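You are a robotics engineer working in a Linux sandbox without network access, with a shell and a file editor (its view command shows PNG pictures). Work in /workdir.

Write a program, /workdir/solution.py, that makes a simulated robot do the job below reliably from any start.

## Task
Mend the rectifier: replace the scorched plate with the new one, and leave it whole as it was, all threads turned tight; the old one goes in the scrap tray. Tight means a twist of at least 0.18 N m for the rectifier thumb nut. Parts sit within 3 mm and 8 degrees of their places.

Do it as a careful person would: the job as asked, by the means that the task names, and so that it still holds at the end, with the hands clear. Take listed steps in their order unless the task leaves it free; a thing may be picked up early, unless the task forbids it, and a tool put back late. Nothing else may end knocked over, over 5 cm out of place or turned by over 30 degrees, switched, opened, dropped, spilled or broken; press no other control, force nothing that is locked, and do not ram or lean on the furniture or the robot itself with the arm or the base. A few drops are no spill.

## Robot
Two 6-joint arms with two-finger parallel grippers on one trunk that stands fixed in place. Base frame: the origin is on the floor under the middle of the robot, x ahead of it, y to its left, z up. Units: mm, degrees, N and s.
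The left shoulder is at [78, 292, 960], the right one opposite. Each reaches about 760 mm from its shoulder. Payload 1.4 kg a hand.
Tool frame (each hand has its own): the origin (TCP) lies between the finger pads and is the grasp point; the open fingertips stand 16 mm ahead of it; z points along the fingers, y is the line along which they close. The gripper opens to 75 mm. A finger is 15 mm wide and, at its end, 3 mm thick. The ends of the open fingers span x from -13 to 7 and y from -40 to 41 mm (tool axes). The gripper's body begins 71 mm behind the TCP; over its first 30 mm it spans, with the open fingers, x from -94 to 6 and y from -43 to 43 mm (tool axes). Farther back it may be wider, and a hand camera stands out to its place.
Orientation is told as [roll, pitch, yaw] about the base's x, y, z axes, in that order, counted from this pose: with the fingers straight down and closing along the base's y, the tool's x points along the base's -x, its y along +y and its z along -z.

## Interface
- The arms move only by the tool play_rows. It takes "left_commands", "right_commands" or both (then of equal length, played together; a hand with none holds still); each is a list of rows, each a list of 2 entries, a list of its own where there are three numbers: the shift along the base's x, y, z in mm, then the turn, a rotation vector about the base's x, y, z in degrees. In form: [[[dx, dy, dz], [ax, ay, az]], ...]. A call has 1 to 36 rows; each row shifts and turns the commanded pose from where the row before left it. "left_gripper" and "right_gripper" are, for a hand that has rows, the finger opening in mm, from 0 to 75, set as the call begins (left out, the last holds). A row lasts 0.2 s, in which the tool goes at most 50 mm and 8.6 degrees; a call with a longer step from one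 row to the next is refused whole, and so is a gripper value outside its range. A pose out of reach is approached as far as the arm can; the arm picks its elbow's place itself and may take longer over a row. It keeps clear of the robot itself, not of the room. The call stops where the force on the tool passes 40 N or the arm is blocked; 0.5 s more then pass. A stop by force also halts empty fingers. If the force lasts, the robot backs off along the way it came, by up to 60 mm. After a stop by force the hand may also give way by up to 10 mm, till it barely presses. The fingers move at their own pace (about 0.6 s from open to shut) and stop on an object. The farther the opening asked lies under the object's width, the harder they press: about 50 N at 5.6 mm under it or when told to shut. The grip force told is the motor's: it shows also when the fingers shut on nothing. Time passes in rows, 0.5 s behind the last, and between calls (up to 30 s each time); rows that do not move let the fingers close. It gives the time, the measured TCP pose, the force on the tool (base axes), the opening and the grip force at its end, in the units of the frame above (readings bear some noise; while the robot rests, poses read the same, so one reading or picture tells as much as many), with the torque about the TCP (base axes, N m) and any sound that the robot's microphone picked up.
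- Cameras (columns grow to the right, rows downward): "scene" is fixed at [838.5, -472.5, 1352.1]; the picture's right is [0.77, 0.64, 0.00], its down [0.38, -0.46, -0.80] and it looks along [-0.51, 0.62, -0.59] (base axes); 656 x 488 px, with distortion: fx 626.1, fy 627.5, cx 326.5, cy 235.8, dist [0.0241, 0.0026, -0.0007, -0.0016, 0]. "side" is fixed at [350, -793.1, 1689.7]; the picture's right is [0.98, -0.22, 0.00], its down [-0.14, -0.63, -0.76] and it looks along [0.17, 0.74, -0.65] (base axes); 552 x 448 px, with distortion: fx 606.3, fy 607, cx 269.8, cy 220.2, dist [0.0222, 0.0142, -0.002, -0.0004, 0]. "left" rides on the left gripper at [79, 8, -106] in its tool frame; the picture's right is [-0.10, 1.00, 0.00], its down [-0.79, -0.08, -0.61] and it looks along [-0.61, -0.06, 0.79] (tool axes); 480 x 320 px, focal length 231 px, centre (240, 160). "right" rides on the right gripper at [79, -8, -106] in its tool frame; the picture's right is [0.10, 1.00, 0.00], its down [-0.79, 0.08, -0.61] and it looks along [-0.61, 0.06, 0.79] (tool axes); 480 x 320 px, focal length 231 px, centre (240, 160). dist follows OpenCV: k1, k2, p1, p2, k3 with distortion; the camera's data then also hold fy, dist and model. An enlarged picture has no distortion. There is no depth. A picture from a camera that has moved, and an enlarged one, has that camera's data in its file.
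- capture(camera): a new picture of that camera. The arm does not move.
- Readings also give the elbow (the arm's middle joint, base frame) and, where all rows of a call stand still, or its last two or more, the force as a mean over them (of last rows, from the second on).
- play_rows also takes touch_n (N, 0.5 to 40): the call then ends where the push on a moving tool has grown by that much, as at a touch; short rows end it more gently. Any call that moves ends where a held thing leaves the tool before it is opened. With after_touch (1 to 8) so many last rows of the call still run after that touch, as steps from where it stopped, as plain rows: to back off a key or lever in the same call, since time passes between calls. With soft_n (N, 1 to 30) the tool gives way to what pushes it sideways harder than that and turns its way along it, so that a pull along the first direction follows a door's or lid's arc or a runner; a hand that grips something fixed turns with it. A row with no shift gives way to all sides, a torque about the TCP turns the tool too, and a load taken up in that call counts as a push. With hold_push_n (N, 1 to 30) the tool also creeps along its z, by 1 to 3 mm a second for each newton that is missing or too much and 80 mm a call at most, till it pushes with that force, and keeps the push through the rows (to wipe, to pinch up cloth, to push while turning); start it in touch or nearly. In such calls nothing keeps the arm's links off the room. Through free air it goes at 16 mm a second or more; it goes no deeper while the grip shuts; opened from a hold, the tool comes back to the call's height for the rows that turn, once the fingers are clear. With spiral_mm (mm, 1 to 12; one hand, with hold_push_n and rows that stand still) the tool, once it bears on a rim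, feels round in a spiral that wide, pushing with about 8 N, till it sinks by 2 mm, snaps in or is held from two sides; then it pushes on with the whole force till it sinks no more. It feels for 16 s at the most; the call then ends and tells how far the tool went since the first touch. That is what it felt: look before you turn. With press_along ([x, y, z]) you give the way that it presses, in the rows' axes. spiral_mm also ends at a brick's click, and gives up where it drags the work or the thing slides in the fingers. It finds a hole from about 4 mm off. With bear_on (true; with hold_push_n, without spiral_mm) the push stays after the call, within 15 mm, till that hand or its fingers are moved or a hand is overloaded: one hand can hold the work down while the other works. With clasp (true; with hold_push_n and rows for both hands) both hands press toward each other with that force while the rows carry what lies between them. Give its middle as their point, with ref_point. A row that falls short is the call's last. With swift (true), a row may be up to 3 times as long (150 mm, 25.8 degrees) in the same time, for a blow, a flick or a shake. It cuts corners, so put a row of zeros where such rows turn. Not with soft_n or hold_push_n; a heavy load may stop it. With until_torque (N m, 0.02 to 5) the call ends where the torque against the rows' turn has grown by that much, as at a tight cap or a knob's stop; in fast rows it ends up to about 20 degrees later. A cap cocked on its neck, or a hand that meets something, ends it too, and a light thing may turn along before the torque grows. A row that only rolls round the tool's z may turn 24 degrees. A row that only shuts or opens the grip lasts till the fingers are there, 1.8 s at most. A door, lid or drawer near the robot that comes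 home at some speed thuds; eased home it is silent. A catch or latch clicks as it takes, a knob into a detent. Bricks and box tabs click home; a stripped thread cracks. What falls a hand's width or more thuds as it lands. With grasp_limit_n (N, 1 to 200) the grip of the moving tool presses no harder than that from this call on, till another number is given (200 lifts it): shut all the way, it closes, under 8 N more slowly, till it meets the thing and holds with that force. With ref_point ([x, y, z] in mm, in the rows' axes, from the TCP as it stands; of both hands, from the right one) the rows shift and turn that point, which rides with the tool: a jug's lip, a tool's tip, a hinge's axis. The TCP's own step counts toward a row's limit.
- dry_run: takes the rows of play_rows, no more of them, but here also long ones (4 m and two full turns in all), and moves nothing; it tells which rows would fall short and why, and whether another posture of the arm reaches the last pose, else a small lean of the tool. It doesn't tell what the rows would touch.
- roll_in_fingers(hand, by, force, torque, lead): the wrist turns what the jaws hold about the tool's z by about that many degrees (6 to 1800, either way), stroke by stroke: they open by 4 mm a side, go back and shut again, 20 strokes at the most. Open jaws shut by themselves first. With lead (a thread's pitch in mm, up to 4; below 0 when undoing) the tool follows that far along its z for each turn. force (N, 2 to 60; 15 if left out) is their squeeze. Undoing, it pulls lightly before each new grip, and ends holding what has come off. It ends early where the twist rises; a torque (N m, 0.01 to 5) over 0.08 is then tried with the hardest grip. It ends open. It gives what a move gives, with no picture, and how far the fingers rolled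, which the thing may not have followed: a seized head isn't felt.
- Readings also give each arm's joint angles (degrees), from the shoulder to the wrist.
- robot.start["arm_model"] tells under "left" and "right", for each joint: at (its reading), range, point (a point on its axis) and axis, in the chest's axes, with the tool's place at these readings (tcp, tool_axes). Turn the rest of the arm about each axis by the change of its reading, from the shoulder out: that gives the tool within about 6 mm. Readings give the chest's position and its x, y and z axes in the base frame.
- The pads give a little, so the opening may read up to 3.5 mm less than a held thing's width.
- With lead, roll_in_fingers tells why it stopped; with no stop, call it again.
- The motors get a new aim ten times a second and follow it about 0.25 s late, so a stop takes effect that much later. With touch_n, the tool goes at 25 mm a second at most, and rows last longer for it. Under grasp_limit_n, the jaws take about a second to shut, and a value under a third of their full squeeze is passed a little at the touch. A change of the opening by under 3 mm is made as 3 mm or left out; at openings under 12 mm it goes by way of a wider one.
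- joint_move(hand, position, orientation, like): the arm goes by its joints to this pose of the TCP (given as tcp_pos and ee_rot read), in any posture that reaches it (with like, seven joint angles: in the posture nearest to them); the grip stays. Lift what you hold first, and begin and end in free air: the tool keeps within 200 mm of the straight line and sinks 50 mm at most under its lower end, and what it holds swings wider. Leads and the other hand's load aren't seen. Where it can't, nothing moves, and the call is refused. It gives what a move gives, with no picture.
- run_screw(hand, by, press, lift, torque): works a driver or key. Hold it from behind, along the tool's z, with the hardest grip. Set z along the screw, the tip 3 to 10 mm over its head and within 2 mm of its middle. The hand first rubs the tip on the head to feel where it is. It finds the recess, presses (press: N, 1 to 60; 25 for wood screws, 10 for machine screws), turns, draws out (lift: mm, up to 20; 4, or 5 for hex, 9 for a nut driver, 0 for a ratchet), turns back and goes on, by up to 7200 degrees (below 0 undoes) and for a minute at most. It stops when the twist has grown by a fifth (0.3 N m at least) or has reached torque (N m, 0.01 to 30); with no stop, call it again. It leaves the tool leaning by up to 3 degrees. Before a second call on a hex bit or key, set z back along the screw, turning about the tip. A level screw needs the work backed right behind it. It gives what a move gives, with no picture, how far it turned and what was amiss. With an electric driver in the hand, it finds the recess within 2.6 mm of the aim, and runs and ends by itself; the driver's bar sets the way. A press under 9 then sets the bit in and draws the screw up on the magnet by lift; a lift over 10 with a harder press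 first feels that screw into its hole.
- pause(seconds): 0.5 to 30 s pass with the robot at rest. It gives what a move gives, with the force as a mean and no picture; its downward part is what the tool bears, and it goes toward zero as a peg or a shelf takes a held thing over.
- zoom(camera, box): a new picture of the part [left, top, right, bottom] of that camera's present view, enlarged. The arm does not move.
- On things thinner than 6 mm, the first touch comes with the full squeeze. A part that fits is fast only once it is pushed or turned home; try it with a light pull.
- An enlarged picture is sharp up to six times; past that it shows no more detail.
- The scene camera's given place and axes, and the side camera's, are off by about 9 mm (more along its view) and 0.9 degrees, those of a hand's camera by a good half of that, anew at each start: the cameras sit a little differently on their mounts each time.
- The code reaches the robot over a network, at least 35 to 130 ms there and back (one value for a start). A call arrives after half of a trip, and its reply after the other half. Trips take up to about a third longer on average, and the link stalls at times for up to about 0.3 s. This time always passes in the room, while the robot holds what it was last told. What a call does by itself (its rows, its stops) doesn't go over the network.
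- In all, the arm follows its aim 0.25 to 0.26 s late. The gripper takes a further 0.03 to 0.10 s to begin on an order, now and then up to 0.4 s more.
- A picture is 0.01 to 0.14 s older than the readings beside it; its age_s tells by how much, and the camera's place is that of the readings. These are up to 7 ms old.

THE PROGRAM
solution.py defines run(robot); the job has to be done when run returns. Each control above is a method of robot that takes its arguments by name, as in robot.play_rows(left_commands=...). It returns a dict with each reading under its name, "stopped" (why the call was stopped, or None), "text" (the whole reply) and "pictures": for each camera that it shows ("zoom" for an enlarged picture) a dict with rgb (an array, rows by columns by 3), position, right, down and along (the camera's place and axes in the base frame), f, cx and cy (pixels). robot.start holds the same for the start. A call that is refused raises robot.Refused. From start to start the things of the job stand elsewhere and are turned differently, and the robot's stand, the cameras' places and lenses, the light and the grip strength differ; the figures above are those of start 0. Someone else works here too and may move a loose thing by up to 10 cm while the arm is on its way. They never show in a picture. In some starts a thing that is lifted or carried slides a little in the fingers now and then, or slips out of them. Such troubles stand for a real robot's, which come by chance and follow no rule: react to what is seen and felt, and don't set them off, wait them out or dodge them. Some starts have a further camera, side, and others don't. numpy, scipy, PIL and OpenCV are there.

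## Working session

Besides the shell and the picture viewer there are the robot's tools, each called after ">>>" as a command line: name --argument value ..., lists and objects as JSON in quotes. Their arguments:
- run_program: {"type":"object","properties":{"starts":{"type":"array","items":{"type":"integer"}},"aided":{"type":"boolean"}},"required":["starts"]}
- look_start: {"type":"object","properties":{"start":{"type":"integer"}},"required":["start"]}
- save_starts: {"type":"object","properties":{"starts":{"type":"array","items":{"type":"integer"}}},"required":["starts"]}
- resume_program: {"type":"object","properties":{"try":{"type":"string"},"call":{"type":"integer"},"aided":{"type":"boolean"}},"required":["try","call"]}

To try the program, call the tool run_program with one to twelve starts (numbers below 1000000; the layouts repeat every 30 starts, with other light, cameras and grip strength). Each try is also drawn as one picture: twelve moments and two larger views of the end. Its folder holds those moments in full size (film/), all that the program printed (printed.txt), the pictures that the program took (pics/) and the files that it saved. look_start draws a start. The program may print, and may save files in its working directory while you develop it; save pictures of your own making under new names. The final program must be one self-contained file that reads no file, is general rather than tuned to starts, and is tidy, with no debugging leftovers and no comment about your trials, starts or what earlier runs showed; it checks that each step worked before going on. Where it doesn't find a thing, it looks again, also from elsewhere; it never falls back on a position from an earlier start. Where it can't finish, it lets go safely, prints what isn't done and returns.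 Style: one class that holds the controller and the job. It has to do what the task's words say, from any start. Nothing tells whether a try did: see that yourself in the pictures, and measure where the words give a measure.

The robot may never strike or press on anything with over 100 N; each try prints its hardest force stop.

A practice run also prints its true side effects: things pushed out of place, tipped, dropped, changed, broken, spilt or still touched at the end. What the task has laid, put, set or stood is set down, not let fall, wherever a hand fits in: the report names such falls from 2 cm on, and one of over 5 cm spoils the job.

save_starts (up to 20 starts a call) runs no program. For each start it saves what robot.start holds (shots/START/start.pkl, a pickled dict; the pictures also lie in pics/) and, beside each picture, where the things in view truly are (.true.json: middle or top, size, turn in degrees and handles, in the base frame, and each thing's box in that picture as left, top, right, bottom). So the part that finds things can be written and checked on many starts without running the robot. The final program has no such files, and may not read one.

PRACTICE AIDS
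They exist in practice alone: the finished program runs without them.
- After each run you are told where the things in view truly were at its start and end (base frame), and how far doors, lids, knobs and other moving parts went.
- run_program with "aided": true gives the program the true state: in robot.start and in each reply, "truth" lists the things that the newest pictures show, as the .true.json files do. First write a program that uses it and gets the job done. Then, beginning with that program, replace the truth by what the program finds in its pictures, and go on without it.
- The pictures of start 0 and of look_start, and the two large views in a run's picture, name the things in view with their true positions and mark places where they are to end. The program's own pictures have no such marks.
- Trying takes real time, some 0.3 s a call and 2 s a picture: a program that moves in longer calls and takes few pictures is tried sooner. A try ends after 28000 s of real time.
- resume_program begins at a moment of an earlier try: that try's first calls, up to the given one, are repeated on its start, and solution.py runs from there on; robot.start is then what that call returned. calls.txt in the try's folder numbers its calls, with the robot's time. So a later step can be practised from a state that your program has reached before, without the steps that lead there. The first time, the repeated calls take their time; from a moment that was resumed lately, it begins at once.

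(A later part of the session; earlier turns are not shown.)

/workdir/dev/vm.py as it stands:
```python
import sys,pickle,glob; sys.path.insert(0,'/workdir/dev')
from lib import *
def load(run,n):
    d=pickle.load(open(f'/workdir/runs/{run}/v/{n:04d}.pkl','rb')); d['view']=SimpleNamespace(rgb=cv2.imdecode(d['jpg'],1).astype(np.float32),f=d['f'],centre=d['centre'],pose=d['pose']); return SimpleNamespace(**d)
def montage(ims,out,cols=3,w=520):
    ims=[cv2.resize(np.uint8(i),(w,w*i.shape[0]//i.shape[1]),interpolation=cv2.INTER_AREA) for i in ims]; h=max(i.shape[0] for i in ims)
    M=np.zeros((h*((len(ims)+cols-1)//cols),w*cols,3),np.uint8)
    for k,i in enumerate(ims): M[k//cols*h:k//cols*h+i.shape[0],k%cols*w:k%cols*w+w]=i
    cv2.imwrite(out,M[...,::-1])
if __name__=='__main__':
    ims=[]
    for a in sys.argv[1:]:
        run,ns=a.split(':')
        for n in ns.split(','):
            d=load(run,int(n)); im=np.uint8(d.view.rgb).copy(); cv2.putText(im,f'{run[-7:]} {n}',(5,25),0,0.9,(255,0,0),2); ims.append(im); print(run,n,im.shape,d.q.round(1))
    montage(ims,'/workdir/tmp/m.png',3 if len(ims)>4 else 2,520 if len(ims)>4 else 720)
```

```bash
cd /workdir && cat src/c_arm.py src/d_see.py
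```

```text
class Mender:
    def __init__(self, robot):
        self.robot = robot
        start = robot.start
        model = start['arm_model']['left']
        chest = np.array(start['chest position'])
        self.home = np.array(model['at'])[JOINTS]
        self.limits = np.array(model['range'])[JOINTS] + [2.0, -2.0]
        self.limits[2, 0] = 25.0
        self.pivots = np.array(model['point'])[JOINTS] + chest
        self.axes = np.array(model['axis'])[JOINTS]
        self.axes /= np.linalg.norm(self.axes, axis=1)[:, None]
        self.home_tool = frame(Rotation.from_matrix(np.array(model['tool_axes']).T).as_matrix(), model['tcp'] + chest)
        self.mount = inv(read_tool(start)) @ told_pose(start['pictures']['left'])
        self.focal = start['pictures']['left']['f']

        # Estimated together: camera mount, joint offsets, joint sag, tool shift and the foot of the stud.
        self.x = np.zeros(24)
        self.x[SAG] = [0, 0.4, 0.1, 1.9, 2.4, 0]
        self.x[STUD] = [480, 120, BENCH]
        self.cov = np.diag(np.repeat([5, 12, 0.012, 0.5, 3, 0.5, 1.5, 50], [2, 1, 3, 3, 3, 6, 3, 3]) ** 2)
        self.fix = np.eye(4)
        self.yaw, self.calibrated = 0.0, False
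        self.take(start)
        self.command = self.aim = self.home

        self.stack = make_stack()
        self.lug, self.nut = self.stack[-4], self.stack[-1]
        self.new = make_thing('new plate', 'plate', 25, grip=1.8, tint=BLUE)
        self.tray = make_thing('scrap tray', 'tray', 55, height=22, tint=RED)
        self.things = self.stack + [self.new, self.tray]
        self.whole, self.spots = list(self.stack), []
        self.old = self.rest = self.part = self.askew = self.load = self.held = None
        self.tight, self.troubles = False, 0

    # ---- kinematics

    def forward(self, q):
        T, axes, pivots = np.eye(4), [], []
        for axis, pivot, angle in zip(self.axes, self.pivots, np.radians(q - self.home)):
            axes.append(T[:3, :3] @ axis)
            pivots.append(apply(T, pivot))
            R = rot(axis * angle)
            T = T @ frame(R, pivot - R @ pivot)
        T = T @ self.home_tool
        return T, np.radians(np.hstack([np.cross(axes, T[:3, 3] - pivots), axes]).T)

    def tool(self, q, x):
        T, J = self.forward(q)
        levers = np.degrees(J[2] + np.cross(J[3:].T, T[:3, :3] @ [-44, 0, -110])[:, 2]) / 400
        return self.forward(q + x[OFFSET] - x[SAG] * levers)[0] @ shift(*x[TOOL])

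    def camera(self, q, x):
        return self.tool(q, x) @ self.mount @ nudge(x[MOUNT])

    def tip(self):
        return self.fix @ self.tool(self.q, self.x) @ TIP

    def eye(self):
        return self.fix @ self.camera(self.q, self.x)

    def stud(self, z=0.0, yaw=None):
        return level(self.x[STUD] + [0, 0, z], self.yaw if yaw is None else yaw)

    def on_bench(self, X, yaw):
        return level(np.r_[X[:2, 3], self.x[STUD][2]], yaw)

    def above_bench(self, X):
        return X[2, 3] - self.x[STUD][2]

    def bearing(self, X):
        x, y, _ = X[:3, 3] - self.pivots[0]
        return np.degrees(np.arctan2(y, x))

    def distance(self, X):
        return np.hypot(*(X[:2, 3] - self.pivots[0, :2]))

    def solve(self, F, q=None, lever=200.0):
        """Joint readings that put the fingertips at F, and by how much they miss it."""
        goal = inv(self.fix) @ F @ inv(TIP)
        q = self.aim if q is None else q
        weight = np.repeat([1, lever], 3)
        for _ in range(30):
            T = self.tool(q, self.x)
            error = weight * np.r_[goal[:3, 3] - T[:3, 3], rotvec(goal[:3, :3] @ T[:3, :3].T)]
            J = weight[:, None] * self.forward(q)[1]
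            step = np.linalg.solve(J.T @ J + 1e-3 * np.eye(6), J.T @ error)
            J = J * (np.clip(q + 1e-3 * np.sign(step), *self.limits.T) != q)
            step = np.linalg.solve(J.T @ J + 1e-3 * np.eye(6), J.T @ error)
            q, before = np.clip(q + step / max(1, abs(step).max() / 15), *self.limits.T), q
            if abs(q - before).max() < 0.02:
                break
        return q, np.linalg.norm(error)

    def reachable(self, F, elbow=0.0):
        if abs(wrap(heading(F) - self.bearing(F))) > 100:
            return False
        q, error = self.solve(F)
        return error < 1 and q[2] > elbow

    def first_in_reach(self, poses):
        return next(filter(self.reachable, poses), None)

    def obstacles(self, spare):
        """Boxes round all that is known to stand on the bench, as pose, half sizes and height."""
        stud, tray = self.stud(), self.tray.place
        boxes = [(stud, BLOCK, BLOCK_TOP), (stud, (8, 8), STUD_TIP), (stud @ self.lug.middle, self.lug.half, 40),
                 (stud @ shift(y=190), (400, 100), 95)]
        if tray is not None:
            boxes += [(tray @ turn(angle) @ shift(54), (2, 55), 22) for angle in (0, 90, 180, 270)]
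        if self.rest is not None:
            boxes.append((self.rest, (30, 30), 22))
        for part in self.things[:-1]:
            X = self.stud(part.foot) if self.on_stud(part) else part.place
            if X is not None and part is not spare and part is not self.load:
                boxes.append((X @ part.middle, part.half, part.height))
        return boxes

    def lack(self, F, beside=12.0, above=11.0, gaps=(0, 40, 75), spare=None):
        """How much higher than at F the hand and its load have to be to keep these margins from all obstacles."""
        points = [BODY - [0, 0, 5]] + [FINGER + [0, side * (gap / 2 + 2), 0] for gap in gaps for side in (-1, 1)]
        if self.load:
            corners = [(x, y, 0) for x, y in product(*np.linspace(-self.load.half, self.load.half, 5).T)]
            points.append(apply(self.held @ self.load.middle, corners))
        points = apply(F, np.vstack(points))
        lack = self.x[STUD][2] - points[:len(BODY), 2].min()
        for X, half, height in self.obstacles(spare):
            local = apply(inv(X), points)
            inside = np.all(abs(local[:, :2]) < np.add(half, beside), axis=1)
            lack = np.max(height + above - local[inside, 2], initial=lack)
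        return lack

    # ---- motion

    def take(self, reply):
        """Keep a reply; the pose reading refines the joint readings, which come rounded."""
        self.reply = reply
        self.gap = reply['left_finger_gap']
        q = np.array(reply['left_joint angles'])[JOINTS]
        (T, J), read = self.forward(q), read_tool(reply)
        weight = 1 / np.array([.15, .15, .15, .001, .001, .001])
        error = weight * np.r_[read[:3, 3] - T[:3, 3], rotvec(read[:3, :3] @ T[:3, :3].T)]
        J = weight[:, None] * J
        self.q = q + np.linalg.solve(J.T @ J + np.eye(6) / 0.04 ** 2, J.T @ error)

    def play(self, commands, **options):
        """Send joint commands as rows. A stop that was not asked for is raised."""
        rows, ends = [], []
        for q in commands:
            before = ends[-1] if ends else self.command
            A, B = self.forward(before)[0], self.forward(q)[0]
            angle = np.degrees(np.linalg.norm(rotvec(B[:3, :3] @ A[:3, :3].T)))
            n = 1 + int(max(np.linalg.norm(B[:3, 3] - A[:3, 3]) / 45, angle / (25 if options.get('swift') else 8.4)))
            for k in range(1, n + 1):
                ends.append(before + (q - before) * k / n)
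                B = self.forward(ends[-1])[0]
                rows.append([list(B[:3, 3] - A[:3, 3]), list(np.degrees(rotvec(B[:3, :3] @ A[:3, :3].T)))])
                A = B
        for k in range(0, len(rows), 36):
            self.take(self.robot.play_rows(left_commands=rows[k:k + 36], **options))
            self.command = ends[k:k + 36][-1]
            stopped = self.reply['stopped']
            if stopped or abs(self.q - self.command).max() > 8:
                self.command = self.aim = self.q
                if stopped and 'until_torque' in options:
                    return
                raise RuntimeError(stopped or 'the arm fell short')

    def follow(self, frames, wait=0, **options):
        """Pass through the poses, each joint leading by its friction; wait rows let the fingers move first."""
        path = [self.aim]
        for F in frames:
            q, error = self.solve(F, path[-1])
            if error > 3:
                q, error = self.solve(F, q, lever=25.0)
            if error > 12:
                raise RuntimeError('a pose is out of reach')
            path.append(q)
        path[0] = self.q
        leads = FRICTION * np.clip(np.diff(path, axis=0) / 0.06, -1, 1)
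        commands = [self.command] * wait + list(path[1:] + leads)
        self.aim = path[-1]
        self.play(commands + [commands[-1], self.aim], **options)

    def glide(self, F, pace=30.0, **options):
        self.follow(leg(self.tip(), F, pace), **options)

    def travel(self, F, **options):
        """Straight up, across above whatever is in the way, and straight down to F."""
        A = self.tip()
        cruise = self.x[STUD][2] + 55
        ends = [shift(z=max(0, cruise - X[2, 3])) @ X for X in (A, F)]
        track = [between(*ends, t) for t in np.linspace(0, 1, 41)]
        length = apart(A, F) + 1e-6
        z = np.array([X[2, 3] + max(0, self.lack(X) + min(6, length / 5)) for X in track])
        z = maximum_filter1d(z, 1 + 2 * min(int(1200 / length), 40), mode='nearest')
        z = np.maximum(z, np.minimum(np.maximum.accumulate(z), np.maximum.accumulate(z[::-1])[::-1]))
        track = [shift(z=height - X[2, 3]) @ X for X, height in zip(track, z)]
        steps = [twist(inv(X) @ Y) for X, Y in zip(track, track[1:])]
        rows = np.cumsum([1e-6] + [max(np.linalg.norm(d[:3]) / 25, np.linalg.norm(d[3:]) / 0.1) for d in steps])
        places = np.interp(eased(2 + int(rows[-1])) * rows[-1], rows, np.arange(41))
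        frames = [between(track[min(int(u), 39)], track[min(int(u), 39) + 1], u - min(int(u), 39)) for u in places]
        rise = leg(A, track[0], 20) if track[0][2, 3] > A[2, 3] + 3 else []
        sink = leg(track[-1], F, 15) if track[-1][2, 3] > F[2, 3] else []
        self.follow(rise + frames + sink, **options)

    def near(self, F, room):
        error = twist(inv(F) @ self.tip())
        return np.all(abs(error[:3]) < room) and np.linalg.norm(error[3:]) < 0.07

    def settle(self, F, room):
        """Come to rest near F, running every joint up to its aim from one side and learning how far the command is off."""
        lead, learnt = FRICTION * np.sign(RUN_UP), 0.0
        self.aim = aim = self.solve(F)[0]
        for k in range(12):
            ramp = [aim - lead + RUN_UP * t for t in (0.65, 0.3, 0, 0)]
            self.play([aim + RUN_UP + lead] * 3 + ramp + [aim])
            step = np.clip(learnt + (self.q - aim) * max(0.75 / (1 + k / 2), 0.3), -2.0, 2.0) - learnt
            self.command, learnt = self.command + step, learnt + step
            if self.near(F, room):
                return
        self.command = self.command - learnt
        raise RuntimeError('the hand does not come to rest at its place')

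    def reach(self, F, room, pace=8.0):
        if not self.near(F, room):
            self.glide(F, pace)
        if not self.near(F, room):
            self.settle(F, room)

    def fingers(self, gap, **options):
        self.play([self.command], left_gripper=gap, **options)

    def clear_right_arm(self):
        start = self.robot.start
        pivot = np.add(start['arm_model']['right']['point'][0], start['chest position'])
        arm = np.array(self.reply['right_tcp_pos']) - pivot
        angles = eased(18) * (-50 - np.degrees(np.arctan2(arm[1], arm[0])))
        places = [apply(turn(angle), arm) for angle in np.r_[0, angles]]
        rows = [[list(d), [0, 0, a]] for d, a in zip(np.diff(places, axis=0), np.diff(angles, prepend=0))]
        self.take(self.robot.play_rows(right_commands=rows))
        if self.reply['stopped']:
            raise RuntimeError(self.reply['stopped'])


    # ---- seeing

    def picture(self, X, half):
        """An enlarged picture that shows about half mm all round the origin of X."""
        p = apply(inv(self.eye()), X[:3, 3])
        h = int(np.clip(half * self.focal / max(p[2], 1), 26, 160)) // 2 * 2
        size = np.array([1.5 * h, h])
        middle = np.clip([240, 160] + self.focal * p[:2] / max(p[2], 1), size, [480, 320] - size).round()
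        reply = self.robot.zoom(camera='left', box=[int(u) for u in np.r_[middle - size, middle + size]])
        return make_view(reply['pictures']['zoom'], self.eye())

    def learn(self, residual, noise):
        """Kalman update from a function of the state that should be zero."""
        x = self.x
        for _ in range(2):
            r = residual(x)
            J = np.array([(residual(x + 1e-4 * e) - r) / 1e-4 for e in np.eye(len(x))]).T
            gain = self.cov @ J.T @ np.linalg.inv(J @ self.cov @ J.T + noise)
            x = self.x - gain @ (r + J @ (self.x - x))
        self.x = x
        self.cov = self.cov - gain @ J @ self.cov

    def calibrate_fingers(self):
        """Find both fingertips in the picture, at two openings, and learn where the camera sits."""
        middles = []
        for gap in (60, 30):
            self.fingers(gap)
            view = self.picture(self.tip(), gap / 3 + 16)
            half = self.gap / 2 + 1.63
            tips = apply(inv(view.pose) @ self.tip(), [[0, -half, 0], [0, half, 0]])
            rays = [np.r_[(finger_apex(view, project(view, p), view.f / p[2]) - view.centre) / view.f, 1] for p in tips]
            depths = np.linalg.lstsq(np.c_[-rays[0], rays[1]], tips[1] - tips[0], rcond=None)[0]
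            middles.append((depths[0] * rays[0] + depths[1] * rays[1]) / 2)
        if np.linalg.norm(middles[0] - middles[1]) > 2.5:
            return False
        seen = 0.75 * middles[0] + 0.25 * middles[1]
        self.learn(lambda x: apply(self.mount @ nudge(x[MOUNT]), seen) - TIP[:3, 3], 0.05 ** 2 * np.eye(3))
        return True

    def on_stud(self, part):
        return any(other is part for other in self.stack)

    def top_plate(self):
        return [part for part in self.stack if part.shape == 'plate'][-1]

    def locate_top_plate(self, view, guess, half):
        """The uppermost plate's pose and information matrix, or None. It is scorched if its frame is not blue."""
        plate, lifts = self.top_plate(), np.linspace(-0.4, 0.4, 5) * half
        known, rim = plate.tint, np.vstack([line(n * 22.5 + [0, 0, 5], n, 20)[:, :3] for n in SIDES])
        for plate.tint in (BLUE, None) if known and not plate.moved and half < 20 else (known,):
            quality, X, H = locate(view, plate, guess, half, (20, 20, 0.1), lifts, solids=covering(self.stack, plate))
            if quality > 0.58 if plate.tint else quality > 0.66 and colour_share(view, X, rim, BLUE, 0.4) < 0.2:
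                return X, H
        plate.tint = known
        return None

    def sight_stack(self, half=4.0):
        """Measure the stud by the uppermost plate on it, and return the picture."""
        plate = self.top_plate()
        self.fix = np.eye(4)
        for reach in (half, 16):
            view = self.picture(self.stud(plate.foot + 14), 36 + reach)
            found = self.locate_top_plate(view, self.stud(plate.foot), reach)
            if found:
                break
        else:
            raise RuntimeError('the stack is not where it was')
        X, H = found
        seen, yaw = inv(view.pose) @ X, heading(X)

        def residual(x):
            return twist(inv(seen) @ inv(self.camera(self.q, x)) @ level(x[STUD] + [0, 0, plate.foot], yaw))

        local = np.diag([0.9, 0.9, 0.9, 0.005, 0.005, 1.0]) ** 2
        noise = np.linalg.inv(H) + local
        self.cov[STUD, STUD] += np.diag([1, 1, 0]) * (self.calibrated * max(1, apart(X, self.stud()) / 3)) ** 2
        self.learn(residual, noise)
        error = local @ np.linalg.solve(noise, residual(self.x))
        self.fix = shift(*apply(turn(yaw), error[:3]))
        view.pose = self.eye()
        if not plate.moved:
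            self.yaw += wrap(heading(view.pose @ seen) - self.yaw, 90)
        return view

    def stack_guesses(self):
        plate = self.top_plate()
        middle = self.stud(plate.foot, 0)
        for camera in ('scene', 'side'):
            if camera in self.robot.start['pictures']:
                picture = self.robot.capture(camera=camera)['pictures'][camera]
                view, avoid = make_view(picture, told_pose(picture)), []
                for _ in range(2):
                    X = search(view, plate, middle, 260, spins(90), covering(self.stack, plate), avoid)[1]
                    avoid.append((X[:3, 3], 50))
                    yield X
        for x, y in product((0, -110), (0, -110, 110)):
            yield shift(x, y) @ middle

    def find_stack(self):
        """Try likely places with the hand camera till the top plate shows; the red lug tells the stack's front."""
        plate = self.top_plate()
        for guess in self.stack_guesses():
            guess = level(guess[:3, 3], self.bearing(guess))
            vantage = self.first_in_reach(guess @ shift(-back, 0, 200 - plate.foot) for back in (70, 100, 130))
            if vantage is None:
                continue
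            self.travel(vantage)
            found = self.locate_top_plate(self.picture(guess, 90), guess, 80)
            if found and abs(found[0] - guess)[2, 3] < 45:
                self.x[STUD] = found[0][:3, 3] - [0, 0, plate.foot]
                self.cov[STUD, STUD] += 50 ** 2 * np.eye(3)
                self.yaw += wrap(heading(found[0]) - self.yaw, 90)
                view = self.sight_stack(12)
                if self.on_stud(self.lug):
                    self.yaw += max((0, 90, 180, -90), key=lambda angle: self.lug_match(view, self.yaw + angle))
                return
        raise RuntimeError('the rectifier was not found')

    def lug_match(self, view, yaw):
        X, solids = self.stud(self.lug.foot, yaw), covering(self.stack, self.lug)
        shown = len(visible(self.lug, inv(view.pose) @ X, solids))
        red = colour_share(view, X, [[0, y, 6] for y in (-27, -31, -35)], RED, 0.35)
        return search(view, self.lug, X, 1, solids=solids)[0] * shown + 20 * red

    def over_stack(self, offset, z, yaw=None, **options):
        """Bring a point of the hand above the stud and measure the stack, which may have been moved."""
        self.travel(self.stud(z, yaw) @ offset, **options)
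        try:
            return self.sight_stack()
        except RuntimeError:
            self.find_stack()
            self.travel(self.stud(z, yaw) @ offset)
            return self.sight_stack(12)

    def see_on_stud(self, view, part):
        """The level pose of a part anywhere between its seat and the stud's tip, or None. A free lug droops."""
        solids, matches = covering(self.stack, part), []
        turns = spins(part.period, part.droop * all(other.foot <= part.foot for other in self.stack))
        for z in np.arange(part.foot, STUD_TIP, 3.0):
            quality, X, _ = locate(view, part, self.stud(z), 1, (0.7, 3, 0.03), turns=turns, solids=solids)
            if quality > 0.55 and apart(X, self.stud()) < 3 and self.above_bench(X) > part.foot - 3:
                matches.append((quality, z, X))
        if not matches:
            return None
        X = max(matches)[2]
        return self.stud(self.above_bench(X), self.yaw + wrap(heading(X) - self.yaw, part.period or 1e-9))

    def see_top_part(self, view):
        """The pose of the uppermost part, from this picture or else from a new one."""
        X = self.see_on_stud(view, self.stack[-1])
        X = self.see_on_stud(self.sight_stack(), self.stack[-1]) if X is None else X
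        if X is None:
            raise RuntimeError(f'the {self.stack[-1].name} does not show on the stud')
        return X

    def see_load(self):
        """Measure how the load sits between the fingers."""
        load, guess = self.load, self.tip() @ self.held
        for half in (7, 10):
            view = self.picture(guess @ load.middle @ shift(z=5), load.span + 7 + half)
            quality, X, _ = locate(view, load, guess, half, (8, 2.5, 0.04, 0.02), (-3, 0, 3), spins(0))
            slide = twist(inv(self.tip()) @ X @ load.grip)
            if quality > 0.55 and np.linalg.norm(slide[:3]) < 7 and np.linalg.norm(slide[3:]) < 0.12:
                self.held = inv(self.tip()) @ X
                return
        raise RuntimeError(f'the {load.name} has shifted in the fingers')

    def lookalikes(self, thing):
        """The places and sizes of the known things that this one could be mistaken for."""
        known = [(other.place[:3, 3], other.radius) for other in self.things if other.place is not None
                 and other is not thing and other is not self.tray and thing.tint in (None, other.tint)]
        if self.rest is not None and not thing.tint:
            known.append((self.rest[:3, 3], 30))
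        return known + [(self.x[STUD], 25)]

    def see_on_bench(self, thing, guess, half, lifts, least, avoid=()):
        """Look for a thing within half mm of a guess; if it is there, its place is renewed."""
        view = self.picture(guess @ shift(z=5), min(half + thing.span + 6, 120))
        quality, X, _ = locate(view, thing, guess, half, (20, 4, 0.02), lifts, avoid=[*self.lookalikes(thing), *avoid])
        if quality < least - 0.12 * (thing is self.tray):
            return False
        if abs(self.above_bench(X)) < 7:
            ray = view.pose[:3, 3] - X[:3, 3]
            X = shift(*-0.6 * self.above_bench(X) * ray / ray[2]) @ X
        thing.place = thing.last = level(X[:3, 3], heading(X))
        if thing is self.new and not thing.moved and self.above_bench(X) > 10:
            self.rest = shift(z=-self.above_bench(X)) @ thing.place
        return True

    def see_near(self, thing, half=20, least=0.5):
        """Look for a thing at its place, and then again farther round it."""
        guess, lifts = thing.place, (-6, 0, 6)
        return self.see_on_bench(thing, guess, half, lifts, least) or self.see_on_bench(thing, guess, 60, lifts, 0.6)

    def look_closely(self, thing, least):
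        """Go as near to a thing's place as the surroundings allow and look for it."""
        X = level(thing.place[:3, 3], self.bearing(thing.place))
        vantages = (X @ shift(-back, 0, 45) for back in (25, 60, 100, 140, -20))
        vantage = self.first_in_reach(shift(z=max(0, self.lack(F))) @ F for F in vantages)
        if vantage is None:
            return False
        self.travel(vantage)
        return self.see_near(thing, 30, least)

    def find(self, thing):
        """Search the bench from several sides, beginning where the thing was last seen."""
        last, mistaken = self.stud() if thing.last is None else thing.last, []
        ahead = self.stud(HOVER + 5, self.bearing(self.stud()))
        vantages = [ahead @ shift(x, y) @ pitch(tilt) for x, y, tilt in
                    ((-140, 0, 0), (0, 0, 0), (-130, -130, 0), (0, -130, 0), (-200, 0, 20), (-60, 70, 0))]
        vantages = sorted(filter(self.reachable, vantages), key=lambda F: apart(F @ shift(110), last))
        for least, vantage in product((0.6, 0.5), vantages):
            self.travel(vantage)
            below = self.on_bench(self.eye(), heading(vantage))
            guesses = [below @ shift(x, y) for x, y in product((140, 300), (0, -160, 160))]
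            for guess in sorted(guesses, key=lambda X: apart(X, last)):
                if self.see_on_bench(thing, guess, 100, (-8, 0, 8, 16, 24), least, mistaken):
                    if self.look_closely(thing, least):
                        return
                    mistaken.append((thing.place[:3, 3], 15))
                    thing.place = None
                    self.travel(vantage)
        thing.place = None
        raise RuntimeError(f'the {thing.name} was not found')

    def map_bench(self):
        """List the bare spots in front of the rectifier with the room round each, the handiest first."""
        grid, bare = None, False
        for vantage in filter(self.reachable, [self.stud(HOVER) @ shift(x, -100) for x in (-210, -120, -30)]):
            self.travel(vantage, left_gripper=75)
            grid, shown = bare_bench(self.picture(vantage @ shift(120, 0, -HOVER), 300), self.stud())
            bare = bare | shown
        if grid is None:
            raise RuntimeError('the bench is out of reach')
        rooms = 2 * cv2.distanceTransform(np.uint8(bare), cv2.DIST_L2, 5)
        spots = [(self.stud() @ shift(x, y), room) for (x, y), room in
                 zip(grid[::4, ::4].reshape(-1, 2), rooms[::4, ::4].ravel()) if y < -40 and room > 20]
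        self.spots = sorted((spot for spot in spots if self.distance(spot[0]) > 260), key=lambda spot:
                            apart(spot[0], self.stud()) + max(450, self.distance(spot[0])) + 2 * max(0, 40 - spot[1]))
```

```bash
cd /workdir && cat src/e_job.py
```

```text
    # ---- handling parts

    def holding(self):
        return self.load is not None and -3.7 < self.gap - self.load.width < 1

    def load_height(self):
        if not self.holding():
            raise RuntimeError('the part is not in the fingers')
        return self.above_bench(self.tip() @ self.held)

    def grasp(self, part, X, grip):
        self.fingers(0)
        error = (inv(X @ grip) @ self.tip())[:3, 3]
        self.load, self.held = part, shift(-error[0], 0, -error[2]) @ inv(grip)
        if not self.holding() or abs(error[[0, 2]]).max() > 4.5:
            self.release()
            raise RuntimeError(f'the fingers missed the {part.name}')

    def release(self, gap=None):
        self.fingers(gap or self.load.opening)
        self.load = None

    def lift_off(self):
        """Draw the load straight up off the stud."""
        yaw = heading(self.tip() @ self.held)
        self.glide(self.stud(STUD_TIP + 11, yaw) @ inv(self.held), pace=6)
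        self.load_height()

    def take_off(self, part):
        self.part = part
        if part is self.nut:
            self.unscrew()
        else:
            view = self.over_stack(turn(part.approach) @ part.grip, HOVER - 5, left_gripper=part.opening)
            X = self.see_top_part(view)
            z = self.above_bench(X) if self.above_bench(X) > part.foot + 3.5 else part.foot - 0.5
            lie = turn(heading(X) + part.approach) @ part.middle @ roll(part.droop) @ inv(part.middle)
            self.glide(self.stud(z + 14, 0) @ lie @ part.grip, pace=15)
            self.sight_stack()
            X = self.stud(z, 0) @ lie
            self.reach(X @ part.grip, (1.6, 2.0, 1.3))
            self.grasp(part, X, part.grip)
        self.stack.pop()
        part.moved = True
        self.lift_off()

    def way_to_grip(self, part):
        """The part's pose, turned by its symmetry, and a grip and an opening with which the hand gets at it."""
        X = level(part.place[:3, 3], heading(part.place) if part.period else self.yaw)
        poses = sorted((X @ turn(angle) for angle in range(0, 360, part.period or 15)),
                       key=lambda X: abs(wrap(heading(X) - self.yaw)))
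        grips = [part.grip, part.middle @ turn(180) @ inv(part.middle) @ part.grip][:1 + (part is self.lug)]
        openings = ((part.opening, 6), (part.width + 11, 2))
        for tilt, (gap, margin), grip, X in product((0, 12, -10, 25), openings, grips, poses):
            F = X @ grip @ pitch(tilt)
            if self.lack(F, margin, -1, [gap], part) <= 0 and self.reachable(F) and self.reachable(shift(z=22) @ F):
                return X, grip @ pitch(tilt), gap
        raise RuntimeError(f'the hand cannot get at the {part.name}')

    def pick_up(self, part):
        """Take a part from the bench; one that can only be had in an awkward grip is first moved to a free spot."""
        for _ in range(8):
            self.part = part
            if part.place is None:
                self.find(part)
            X, grip, gap = self.way_to_grip(part)
            self.travel(shift(z=22) @ X @ grip, left_gripper=gap)
            if not self.see_near(part):
                part.place = None
                continue
            X = level(part.place[:3, 3], heading(X) + wrap(heading(inv(X) @ part.place), part.period or 1e-9))
            if not self.near(shift(z=22) @ X @ grip, (6, 6, 8)):
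                continue
            self.reach(shift(z=5) @ X @ grip, (1.6, 2.0, 2.0))
            self.glide(X @ grip, pace=3)
            self.grasp(part, X, grip)
            part.moved, part.place = True, None
            if np.allclose(grip, part.grip):
                return
            self.park(part)
        raise RuntimeError(f'the {part.name} does not stay in one place')

    def parking_pose(self, part):
        """The hand's pose for laying the load on the handiest free spot, turned like the stack if the wrist allows."""
        for (margin, elbow), (spot, room) in product(((12, 50), (4, 30)), self.spots):
            if room > part.opening / 2 + margin / 3:
                bearing = self.bearing(spot)
                yaw = bearing + np.clip(wrap(self.yaw - heading(self.held) - bearing), -95, 95) + heading(self.held)
                F = self.on_bench(spot, yaw) @ inv(part.middle) @ inv(self.held)
                if self.lack(F, margin, -1, [part.opening]) <= 0 and self.reachable(F, elbow):
                    return shift(z=max(1.0, 2 - self.above_bench(F))) @ F
        raise RuntimeError('there is no room on the bench')

    def park(self, part):
        F = self.parking_pose(part)
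        self.travel(F)
        if self.load_height() > 7:
            self.spots = [spot for spot in self.spots if apart(spot[0], F) > 60]
            raise RuntimeError('something lies in the way')
        X = self.tip() @ self.held
        part.place = part.last = self.on_bench(X, heading(X))
        self.release()
        self.glide(shift(z=22) @ self.tip(), pace=12)
        if not self.see_near(part, 12):
            part.place = None
            raise RuntimeError(f'the {part.name} does not lie where it was put')
        self.part = None

    def lower(self, z, yaw, offset=(0, 0), pace=3.0):
        """Lower the load along the stud; tells whether it got there."""
        self.glide(self.stud(z, yaw) @ shift(*offset) @ inv(self.held), pace)
        return self.load_height() < z + 4

    def put_on(self, part):
        for offset in ((0, 0), (0, 0), (1.5, 0), (-1.5, 0), (0, 1.5), (0, -1.5), (3, 0), (-3, 0)):
            self.over_stack(turn(part.approach) @ inv(self.held), STUD_TIP + 13)
            self.see_load()
            yaw = self.yaw + part.approach
            self.settle(self.stud(STUD_TIP + 5, yaw) @ shift(*offset) @ inv(self.held), (1.1, 1.1, 3.5))
            if self.lower(STUD_TIP - 8, yaw, offset):
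                break
            self.lift_off()
        else:
            raise RuntimeError(f'the {part.name} does not go onto the stud')
        seat = part.foot + THREAD * (part is self.nut)
        for z in np.linspace(STUD_TIP - 8, seat, 2 + int((STUD_TIP - 8 - seat) / 14))[1:]:
            if not any(self.lower(z, yaw, offset, 4) for offset in ((0, 0), (2, 0), (0, 2), (-2, 0), (0, -2), (0, 0))):
                raise RuntimeError(f'the {part.name} sticks on the stud')
        self.stack.append(part)
        self.release()
        self.glide(shift(z=16) @ self.tip(), pace=12)
        self.check_seat(part, self.see_top_part(self.sight_stack()))

    def check_seat(self, part, X):
        self.part = None
        if self.above_bench(X) > part.foot + THREAD * (part is self.nut) + 4 or abs(heading(X @ turn(-self.yaw))) > 4:
            self.askew = part
            raise RuntimeError(f'the {part.name} does not sit right')

    def pose_in_tray(self):
        """Where the fingertips can let the plate go: as low, level and central as reach and the rectifier allow."""
        tray, corners = self.tray.place, list(product((-25, 25), (-25, 25), [4]))
        slopes = ((0, 2), (8, 6), (14, 10), (20, 13), (26, 15), (30, 26), (36, 36))
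        for (tilt, height), angle in product(slopes, (0, 10, -10, 20, -20, 30, -30, 45, -45, 60)):
            places = [level(apply(tray, (x, y, 4 + height)), self.bearing(tray) + angle) @ pitch(-tilt)
                      for x, y in product(range(-18, 19, 6), repeat=2)]
            poses = [X @ inv(self.held) for X in places if abs(apply(inv(tray) @ X, corners)[:, :2]).max() < 46]
            poses = [F for F in poses if self.lack(F, 6, 0, [58]) <= 0]
            for cost in (lambda F: apart(F @ self.held, tray), self.distance):
                if poses and self.reachable(shift(z=10) @ min(poses, key=cost), 36):
                    return min(poses, key=cost)
        raise RuntimeError('the scrap tray is out of reach')

    def scrap(self, plate):
        for _ in range(5):
            before = self.tray.place
            vantage = shift(z=55) @ self.pose_in_tray() @ shift(-25)
            vantage = shift(z=max(0, self.lack(vantage))) @ vantage
            self.travel(vantage)
            if not self.see_near(self.tray, 40):
                self.find(self.tray)
            elif apart(self.tray.place, before) < 20:
                break
        else:
            raise RuntimeError('the scrap tray does not stay in one place')
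        self.see_load()
        self.travel(self.pose_in_tray())
        self.load_height()
        X = self.tip() @ self.held
        plate.place = plate.last = self.on_bench(X, heading(X)) @ shift(z=4)
        self.release(58)
        self.travel(vantage)
        if not (self.see_near(plate, 30) and self.in_tray(plate)):
            plate.place = None
            raise RuntimeError('the scorched plate does not show in the tray')
        self.part = None

    def in_tray(self, plate):
        return plate.place is not None and abs(inv(self.tray.place) @ plate.place)[:2, 3].max() < 35

    def bring(self, part, deliver):
        """Take a part from wherever it is and deliver it."""
        if self.on_stud(part):
            self.take_off(part)
        else:
            self.pick_up(part)
        deliver(part)
        self.troubles = 0

    def let_go(self):
        """Empty the hand: a part that is off the stud is first laid on the bench."""
        if self.holding() and not self.on_stud(self.load):
            if apart(self.tip(), self.stud()) < 25:
                self.lift_off()
            self.park(self.load)
        elif self.load:
            self.load.last = self.tip()
            self.release()

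    def recover(self):
        """After a trouble, empty the hand and find out where the part in work has got to."""
        self.let_go()
        part = self.part
        if part is None or part.place is not None:
            return
        self.stack = [other for other in self.stack if other is not part]
        self.travel(self.stud(HOVER) @ turn(part.approach) @ part.grip, left_gripper=part.opening)
        X = self.see_on_stud(self.picture(self.stud(part.foot + 20), 50), part)
        if X is None:
            self.over_stack(part.grip, HOVER)
            X = self.see_on_stud(self.picture(self.stud(part.foot + 20), 50), part)
        if X is None:
            self.find(part)
        else:
            self.stack.append(part)
            self.check_seat(part, X)

    # ---- the thumb nut

    def nut_arc(self):
        """The least and the greatest yaw at which the hand can grip the nut, with the elbow well bent if possible."""
        yaws = self.bearing(self.stud()) + np.arange(-65, 66, 5)
        for elbow, least in ((44, 90), (37, 70), (30, 40)):
            arc = [yaw for yaw in yaws if self.reachable(self.stud(130, yaw) @ self.nut.grip, elbow)]
            if arc and arc[-1] - arc[0] > least:
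                return arc[0], arc[-1]
        raise RuntimeError('the thumb nut is out of reach')

    def nut_height(self):
        return self.above_bench(self.see_top_part(self.sight_stack()))

    def swing(self, z, end):
        """Open the fingers and swing them round the nut to this yaw."""
        start, self.load = heading(self.tip()), None
        yaws = start + wrap(end - start) * eased(2 + int(abs(wrap(end - start)) / 18))
        self.follow([self.stud(z, yaw) @ self.nut.grip for yaw in yaws], wait=3, left_gripper=44, swift=True)

    def stroke(self, start, end, z, press, **options):
        """Shut on the nut and turn it, bearing down by press mm so that the block keeps its place."""
        yaws = start + (end - start) * eased(2 + int(abs(end - start) / 15))
        frames = [self.stud(z - press, yaw) @ self.nut.grip for yaw in (start, *yaws)]
        self.load, self.held = self.nut, inv(self.nut.grip)
        self.follow(frames + [self.stud(z, end) @ self.nut.grip], wait=3, left_gripper=0, swift=True, **options)
        self.load_height()

    def comes_off(self, z, yaw):
        """Pull lightly at the nut; tells whether it follows."""
        before = self.load_height()
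        self.glide(self.stud(z + 9, yaw) @ self.nut.grip, pace=4)
        if self.load_height() > before + 4.5:
            return True
        self.glide(self.stud(z, yaw) @ self.nut.grip, pace=6)
        return False

    def unscrew(self):
        self.tight = False
        self.over_stack(self.nut.grip, HOVER - 8, left_gripper=44)
        low, high = self.nut_arc()
        self.swing(HOVER - 12, low)
        for k in range(90):
            if k % 3 == 0:
                z = self.nut_height()
            self.reach(self.stud(z, low) @ self.nut.grip, NUT_ROOM)
            self.stroke(low, high, z, PRESS if k == 0 else 0)
            z = min(z + (high - low) / 360, self.nut.foot + THREAD + 1)
            if z > self.nut.foot + THREAD - 1 and self.comes_off(z, high):
                return
            self.swing(z, low)
        raise RuntimeError('the thumb nut does not come off')

    def twist_on_nut(self):
        lever = (self.tip() @ inv(TIP) - self.stud())[:3, 3] / 1000
        return self.reply['left_wrist_torque'][2] + np.cross(lever, self.reply['left_contact_force'])[2]

    def tighten(self, z, yaw, end, twists):
        """Turn on step by step, gently and bearing down once the nut resists; tells whether it is well past tight."""
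        self.fingers(0)
        self.load, self.held, tight = self.nut, inv(self.nut.grip), False
        while yaw > end + 3 and not tight:
            step, press = (6, PRESS) if max(twists[-3:]) > 0.125 else (20, 2.5)
            frames = [self.stud(z - press, angle) @ self.nut.grip for angle in (yaw, max(yaw - step, end))]
            self.follow(frames[:1] + leg(*frames))
            yaw -= step
            twists.append(self.twist_on_nut())
            tight = twists[-1] > TWIST or np.sum(np.maximum(np.array(twists[-12:]) - 0.15, 0)) > 0.6
        self.load_height()
        self.glide(self.stud(z, heading(self.tip())) @ self.nut.grip, pace=6)
        return tight

    def screw_on(self):
        self.part, twists = self.nut, [0.0]
        self.over_stack(turn(self.nut.approach) @ self.nut.grip, HOVER - 12, left_gripper=44)
        low, high = self.nut_arc()
        self.swing(HOVER - 16, high)
        for k in range(60):
            if k % 2 == 0:
                z = self.nut_height()
            self.reach(self.stud(z, high) @ self.nut.grip, NUT_ROOM)
            if z > self.nut.foot + 2.8:
                self.stroke(high, low, z, 2.5, until_torque=0.45)
            elif self.tighten(z, high, low, twists):
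                self.release(44)
                self.part, self.tight = None, True
                return
            z = max(z - (high - low) / 360, self.nut.foot)
            self.swing(z, high)
        self.askew = self.nut
        raise RuntimeError('the thumb nut does not get tight')

    # ---- the job

    def look_round(self, views):
        for angle, back, z in views:
            yaw = self.bearing(self.stud()) + angle
            if self.reachable(self.stud(z, yaw) @ shift(-back)):
                self.over_stack(shift(-back), z, yaw, left_gripper=60)

    def calibrate(self):
        """Find the rectifier, and learn where the camera and the fingertips truly are."""
        self.find_stack()
        self.look_round(((40, 25, 175), (-45, 25, 175), (-20, 20, 170)))
        self.map_bench()
        tried = []
        for spot, room in self.spots:
            F = spot @ shift(-25, 0, 25)
            if room > 50 and all(apart(spot, X) > 25 for X in tried) and self.lack(F) < 0 and self.reachable(F, 40):
                self.travel(F)
                if self.calibrate_fingers():
                    break
                tried.append(spot)
        else:
            raise RuntimeError('the fingertips do not show in the picture')
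        self.look_round(((-20, 10, 155), (45, 5, 150), (-45, 5, 150)))
        self.calibrated = True

    def survey_bench(self):
        self.find(self.tray)
        self.find(self.new)
        self.map_bench()

    def take_apart(self):
        while self.old is None:
            part = self.part or self.stack[-1]
            if part.shape == 'plate' and not part.tint:
                self.old, self.new.foot, self.whole[len(self.stack) - 1] = part, part.foot, self.new
                part.name = 'scorched plate'
            elif part is self.stack[0]:
                raise RuntimeError('no plate looks scorched')
            else:
                self.bring(part, self.park)

    def scrap_old_plate(self):
        if not self.in_tray(self.old):
            self.bring(self.old, self.scrap)

    def put_together(self):
        while self.on_stud(self.askew):
            self.bring(self.stack[-1], self.park)
        self.askew = None
        for part in self.whole[len(self.stack):]:
            self.bring(part, self.put_on)
        if not self.tight:
            self.screw_on()
        self.inspect()

    def inspect(self):
        """Check that the nut is down, and that plates and lug face the way of the plates that stayed on the stud."""
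        if self.above_bench(self.see_top_part(self.over_stack(self.lug.grip, HOVER))) > self.nut.foot + 3:
            self.askew = self.nut
            raise RuntimeError('the thumb nut is not down')
        view = self.picture(self.stud(80), 58)
        for part in [part for part in self.stack if part.period]:
            quality, X, _ = locate(view, part, self.stud(part.foot), 1, (1, 1.5, 0.02), solids=covering(self.stack, part))
            error = wrap(heading(X) - self.yaw, part.period) if quality > 0.55 else 0
            if not part.moved:
                self.yaw += error
            elif abs(error) > 6.5:
                self.askew = part
                raise RuntimeError(f'the {part.name} has turned on the stud')

    def withdraw(self):
        self.travel(self.stud(HOVER + 30, self.bearing(self.stud())) @ shift(-130), left_gripper=60)

    def mend(self):
        """Work through the steps; after a trouble, recover and take up the same step again."""
        troubles = (RuntimeError, ValueError, cv2.error, self.robot.Refused)
        steps = [self.clear_right_arm, self.calibrate, self.survey_bench, self.take_apart, self.scrap_old_plate,
                 self.put_together, self.withdraw]
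        for _ in range(20):
            try:
                self.recover()
                while steps:
                    steps[0]()
                    steps.pop(0)
                print('The rectifier is mended.')
                return
            except troubles as trouble:
                print(f'Trouble: {trouble}')
                self.troubles += 1
                if self.troubles > 5:
                    break
        for step in (self.let_go, self.withdraw):
            with suppress(*troubles):
                step()
        print('Not done:', ', '.join(step.__name__.replace('_', ' ') for step in steps))


def run(robot):
    Mender(robot).mend()
```

```bash
cd /workdir; cat dev/h.py; cat dev/tr.py; cat mk.sh; ls runs | tail -14; ls runs/027_start64
```

```text
# ===== dev harness =====
import pickle, functools, os, traceback, time
np.set_printoptions(precision=1, suppress=True, linewidth=220)
class Spy:
    def __init__(s,robot): s.r=robot; s.start=robot.start; s.n=0; s.truth=robot.start.get('truth'); s.Refused=robot.Refused; s.clock=0; s.depth=0
    def __getattr__(s,name):
        def call(**k):
            s.n+=1
            r=getattr(s.r,name)(**k)
            if r.get('truth'): s.truth=r['truth']
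            if 'clock' in r: s.clock=r['clock']
            snd=[l for l in r['text'].split('\n') if 'sound' in l or 'hear' in l]
            if snd or r.get('stopped'): P('!!',name,r.get('stopped'),snd)
            return r
        return call
SPY=None
def P(*a): print(f'{SPY.n:4d} {SPY.clock:6.1f} '+'  '*SPY.depth+' '.join(str(x) for x in a),flush=True)
def fmt(m,a):
    if isinstance(a,SimpleNamespace): return getattr(a,'name','view')
    if isinstance(a,list) and len(a)>4: return '[..]'
    if isinstance(a,np.ndarray) and a.shape==(4,4) and abs(a[:3,3]).max()<60: return f'G{a[:3,3]}y{heading(a):.0f}p{np.degrees(np.arcsin(a[0,2])):.0f}'
    if isinstance(a,np.ndarray) and a.shape==(4,4):
        X=inv(m.stud())@a; return f'S{X[:3,3]}y{heading(X):.0f}'
    if isinstance(a,(float,np.floating)): return f'{a:.1f}'
    if callable(a): return a.__name__
    if isinstance(a,(tuple,list)): return '('+','.join(fmt(m,b) for b in a[:4])+')'
    return str(a)
def state(m):
    r=m.reply
    return f"tip {fmt(m,m.tip())} gap {m.gap} F {r['left_contact_force']} T {r['left_wrist_torque'][2]}"
def trace(name,enter=True,post=False):
    f=getattr(Mender,name)
    @functools.wraps(f)
    def g(m,*a,**k):
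        if name in STEPS: m.step=name
        if name in ('bring','screw_on','take_apart','inspect'): checkpoint(m)
        args=' '.join(fmt(m,x) for x in a)
        if enter: P(name,args); SPY.depth+=1
        try: out=f(m,*a,**k)
        except Exception as e:
            if enter: SPY.depth-=1
            P('XX',name,args,repr(e),state(m))
            if not isinstance(e,RuntimeError): traceback.print_exc(file=__import__('sys').stdout)
            raise
        if enter: SPY.depth-=1
        if post or out is not None: P('<',name,'' if enter else args,'->',fmt(m,out),state(m) if post else '')
        return out
    setattr(Mender,name,g)
def checkpoint(m):
    d={k:v for k,v in m.__dict__.items() if k not in('robot','reply') and not callable(v)}; d['start']={k:v for k,v in SPY.start.items() if k!='pictures'}; d['start']['pictures']={k:{a:b for a,b in v.items() if a!='rgb'} for k,v in SPY.start['pictures'].items()}
    pickle.dump(d,open(f'ck{SPY.n}.pkl','wb'))
STEPS=['clear_right_arm','calibrate','survey_bench','take_apart','scrap_old_plate','put_together','withdraw']
for n_ in STEPS+['bring','find_stack','find','map_bench','take_off','pick_up','park','put_on','scrap','recover','unscrew','tighten','calibrate_fingers','let_go','screw_on','inspect','look_closely']:
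    if hasattr(Mender,n_): trace(n_)
for n_ in ['grasp','lift_off','lower','stroke','comes_off','settle','release']: trace(n_,False,True)
for n_ in ['see_on_stud','nut_arc','way_to_grip','pose_in_tray','parking_pose']: trace(n_,False)
_sl=Mender.see_load
def see_load(m,*a,**k):
    try: return _sl(m,*a,**k)
    finally: t=twist(m.held@m.load.grip); P('load',t[:3],np.degrees(t[3:]),LAST[0])
Mender.see_load=see_load
_ss=Mender.sight_stack
def sight_stack(m,*a,**k):
    x=m.x[STUD].copy(); v=_ss(m,*a,**k); P('stack',m.x[STUD],'d',m.x[STUD]-x,'fix',m.fix[:3,3],f'yaw {m.yaw:.1f}',m.top_plate().tint,LAST[0]); return v
Mender.sight_stack=sight_stack
_sb=Mender.see_on_bench
def see_on_bench(m,t,*a,**k):
    ok=_sb(m,t,*a,**k); P('bench',t.name,a[1],ok,fmt(m,a[0]),'->',fmt(m,LAST[1]),LAST[0]); return ok
Mender.see_on_bench=see_on_bench
LAST=['',None]
_loc=locate
def locate(view,thing,X,*a,**k):
    q,Y,H=_loc(view,thing,X,*a,**k); LAST[:]=[f'q={q:.2f}',Y]
    if __import__('sys')._getframe(1).f_code.co_name=='inspect': P('insp',thing.name,thing.foot,f'{wrap(heading(Y)-heading(X),thing.period):.1f}',LAST[0])
    return q,Y,H
_tw=Mender.twist_on_nut
def twist_on_nut(m):
    t=_tw(m); P(f'twist {t:.2f} aim {heading(inv(m.stud())@m.tool(m.aim,m.x)@TIP):.1f} is {heading(inv(m.stud())@m.tip()):.1f}',state(m)); return t
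Mender.twist_on_nut=twist_on_nut
_pl=Mender.play
def play(m,cs,**k):
    try: return _pl(m,cs,**k)
    finally:
        with open('plays.txt','a') as f: print(SPY.n,len(cs),m.q.round(1),np.array2string(m.q-m.aim,precision=2),apply(frame(inv(m.stud())[:3,:3]),(m.tool(m.q,m.x)@TIP-m.tool(m.aim,m.x)@TIP)[:3,3]),m.gap,m.reply['left_contact_force'],file=f)
Mender.play=play
_pic=Mender.picture
def picture(m,X,half):
    v=_pic(m,X,half); os.makedirs('v',exist_ok=True)
    pickle.dump(dict(jpg=cv2.imencode('.png',v.rgb.astype(np.uint8))[1],f=v.f,centre=v.centre,pose=v.pose,X=X,half=half,tip=m.tip(),stud=m.stud(),held=m.held,load=m.load and m.load.name,gap=m.gap,q=m.q,truth=SPY.truth,stack=[p.name for p in m.stack]),open(f'v/{SPY.n:04d}.pkl','wb'))
    return v
Mender.picture=picture
def run(robot):
    global SPY
    SPY=Spy(robot)
    try:
        if RESUME:
            d=pickle.load(open('/workdir/runs/'+RESUME[0]+f'/ck{RESUME[1]}.pkl','rb')); SPY.n=RESUME[1]; SPY.start=d.pop('start')
            m=Mender(SPY); m.__dict__.update(d); m.take(robot.start)
            for n in STEPS[:STEPS.index(m.step)]: setattr(m,n,lambda:None)
        else: m=Mender(SPY)
        if 'hook' in globals(): hook(m)
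        m.mend()
    except Exception: traceback.print_exc(file=__import__('sys').stdout)
    P('END'); print('='*1300)
RESUME=None
"""tr.py run [from to]: changes of the true things, in the S frame of the start's block"""
import sys,os; sys.path.insert(0,'/workdir/dev')
from vm import *
run=sys.argv[1]; a,b=(int(sys.argv[2]),int(sys.argv[3])) if len(sys.argv)>2 else (0,9999)
S=None; prev={}
for f in sorted(os.listdir(f'/workdir/runs/{run}/v')):
    d=load(run,int(f[:4]))
    if not d.truth: continue
    if S is None:
        for t in d.truth:
            if t['name']=='rectifier thumb nut': S=level(t['centre'][:2]+[740],-45)
        if S is None: continue
    for t in d.truth:
        if 'centre' not in t: continue
        p=np.r_[apply(inv(S),t['centre']),t.get('yaw',0)+45,t.get('tilt',0)]; n=t['name']
        old=prev.setdefault(n,[]); per=360 if 'lug' in n else 90
        if not any(np.linalg.norm(o[:3]-p[:3])<1.6 and (abs(wrap(o[3]-p[3],per))<3 or 'nut' in n or 'ring' in n or 'spacer' in n or 'insul' in n) for o in old):
            if a<=int(f[:4])<=b: print(f[:4],n,p)
            old.append(p)
#!/bin/bash
# mk.sh [extra python line]
cd /workdir; cat src/[a-z]_*.py dev/h.py > solution.py; [ -n "$1" ] && echo -e "$1" >> solution.py; python -m py_compile solution.py && echo built
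026_start42
026_start43
027_start43
027_start61
027_start64
027_start66
027_start67
027_start68
027_start69
027_start70
027_start74
027_start77
027_start80
027_start81
calls.txt
ck104.pkl
ck115.pkl
ck126.pkl
ck137.pkl
ck150.pkl
ck163.pkl
ck177.pkl
ck196.pkl
ck214.pkl
ck231.pkl
ck249.pkl
ck264.pkl
ck282.pkl
ck310.pkl
ck421.pkl
ck424.pkl
ck46.pkl
ck486.pkl
ck497.pkl
ck508.pkl
ck519.pkl
ck536.pkl
ck548.pkl
ck565.pkl
ck578.pkl
ck595.pkl
ck610.pkl
ck625.pkl
ck653.pkl
ck770.pkl
film
film.png
pics
plays.txt
printed.txt
solution.py
v
```

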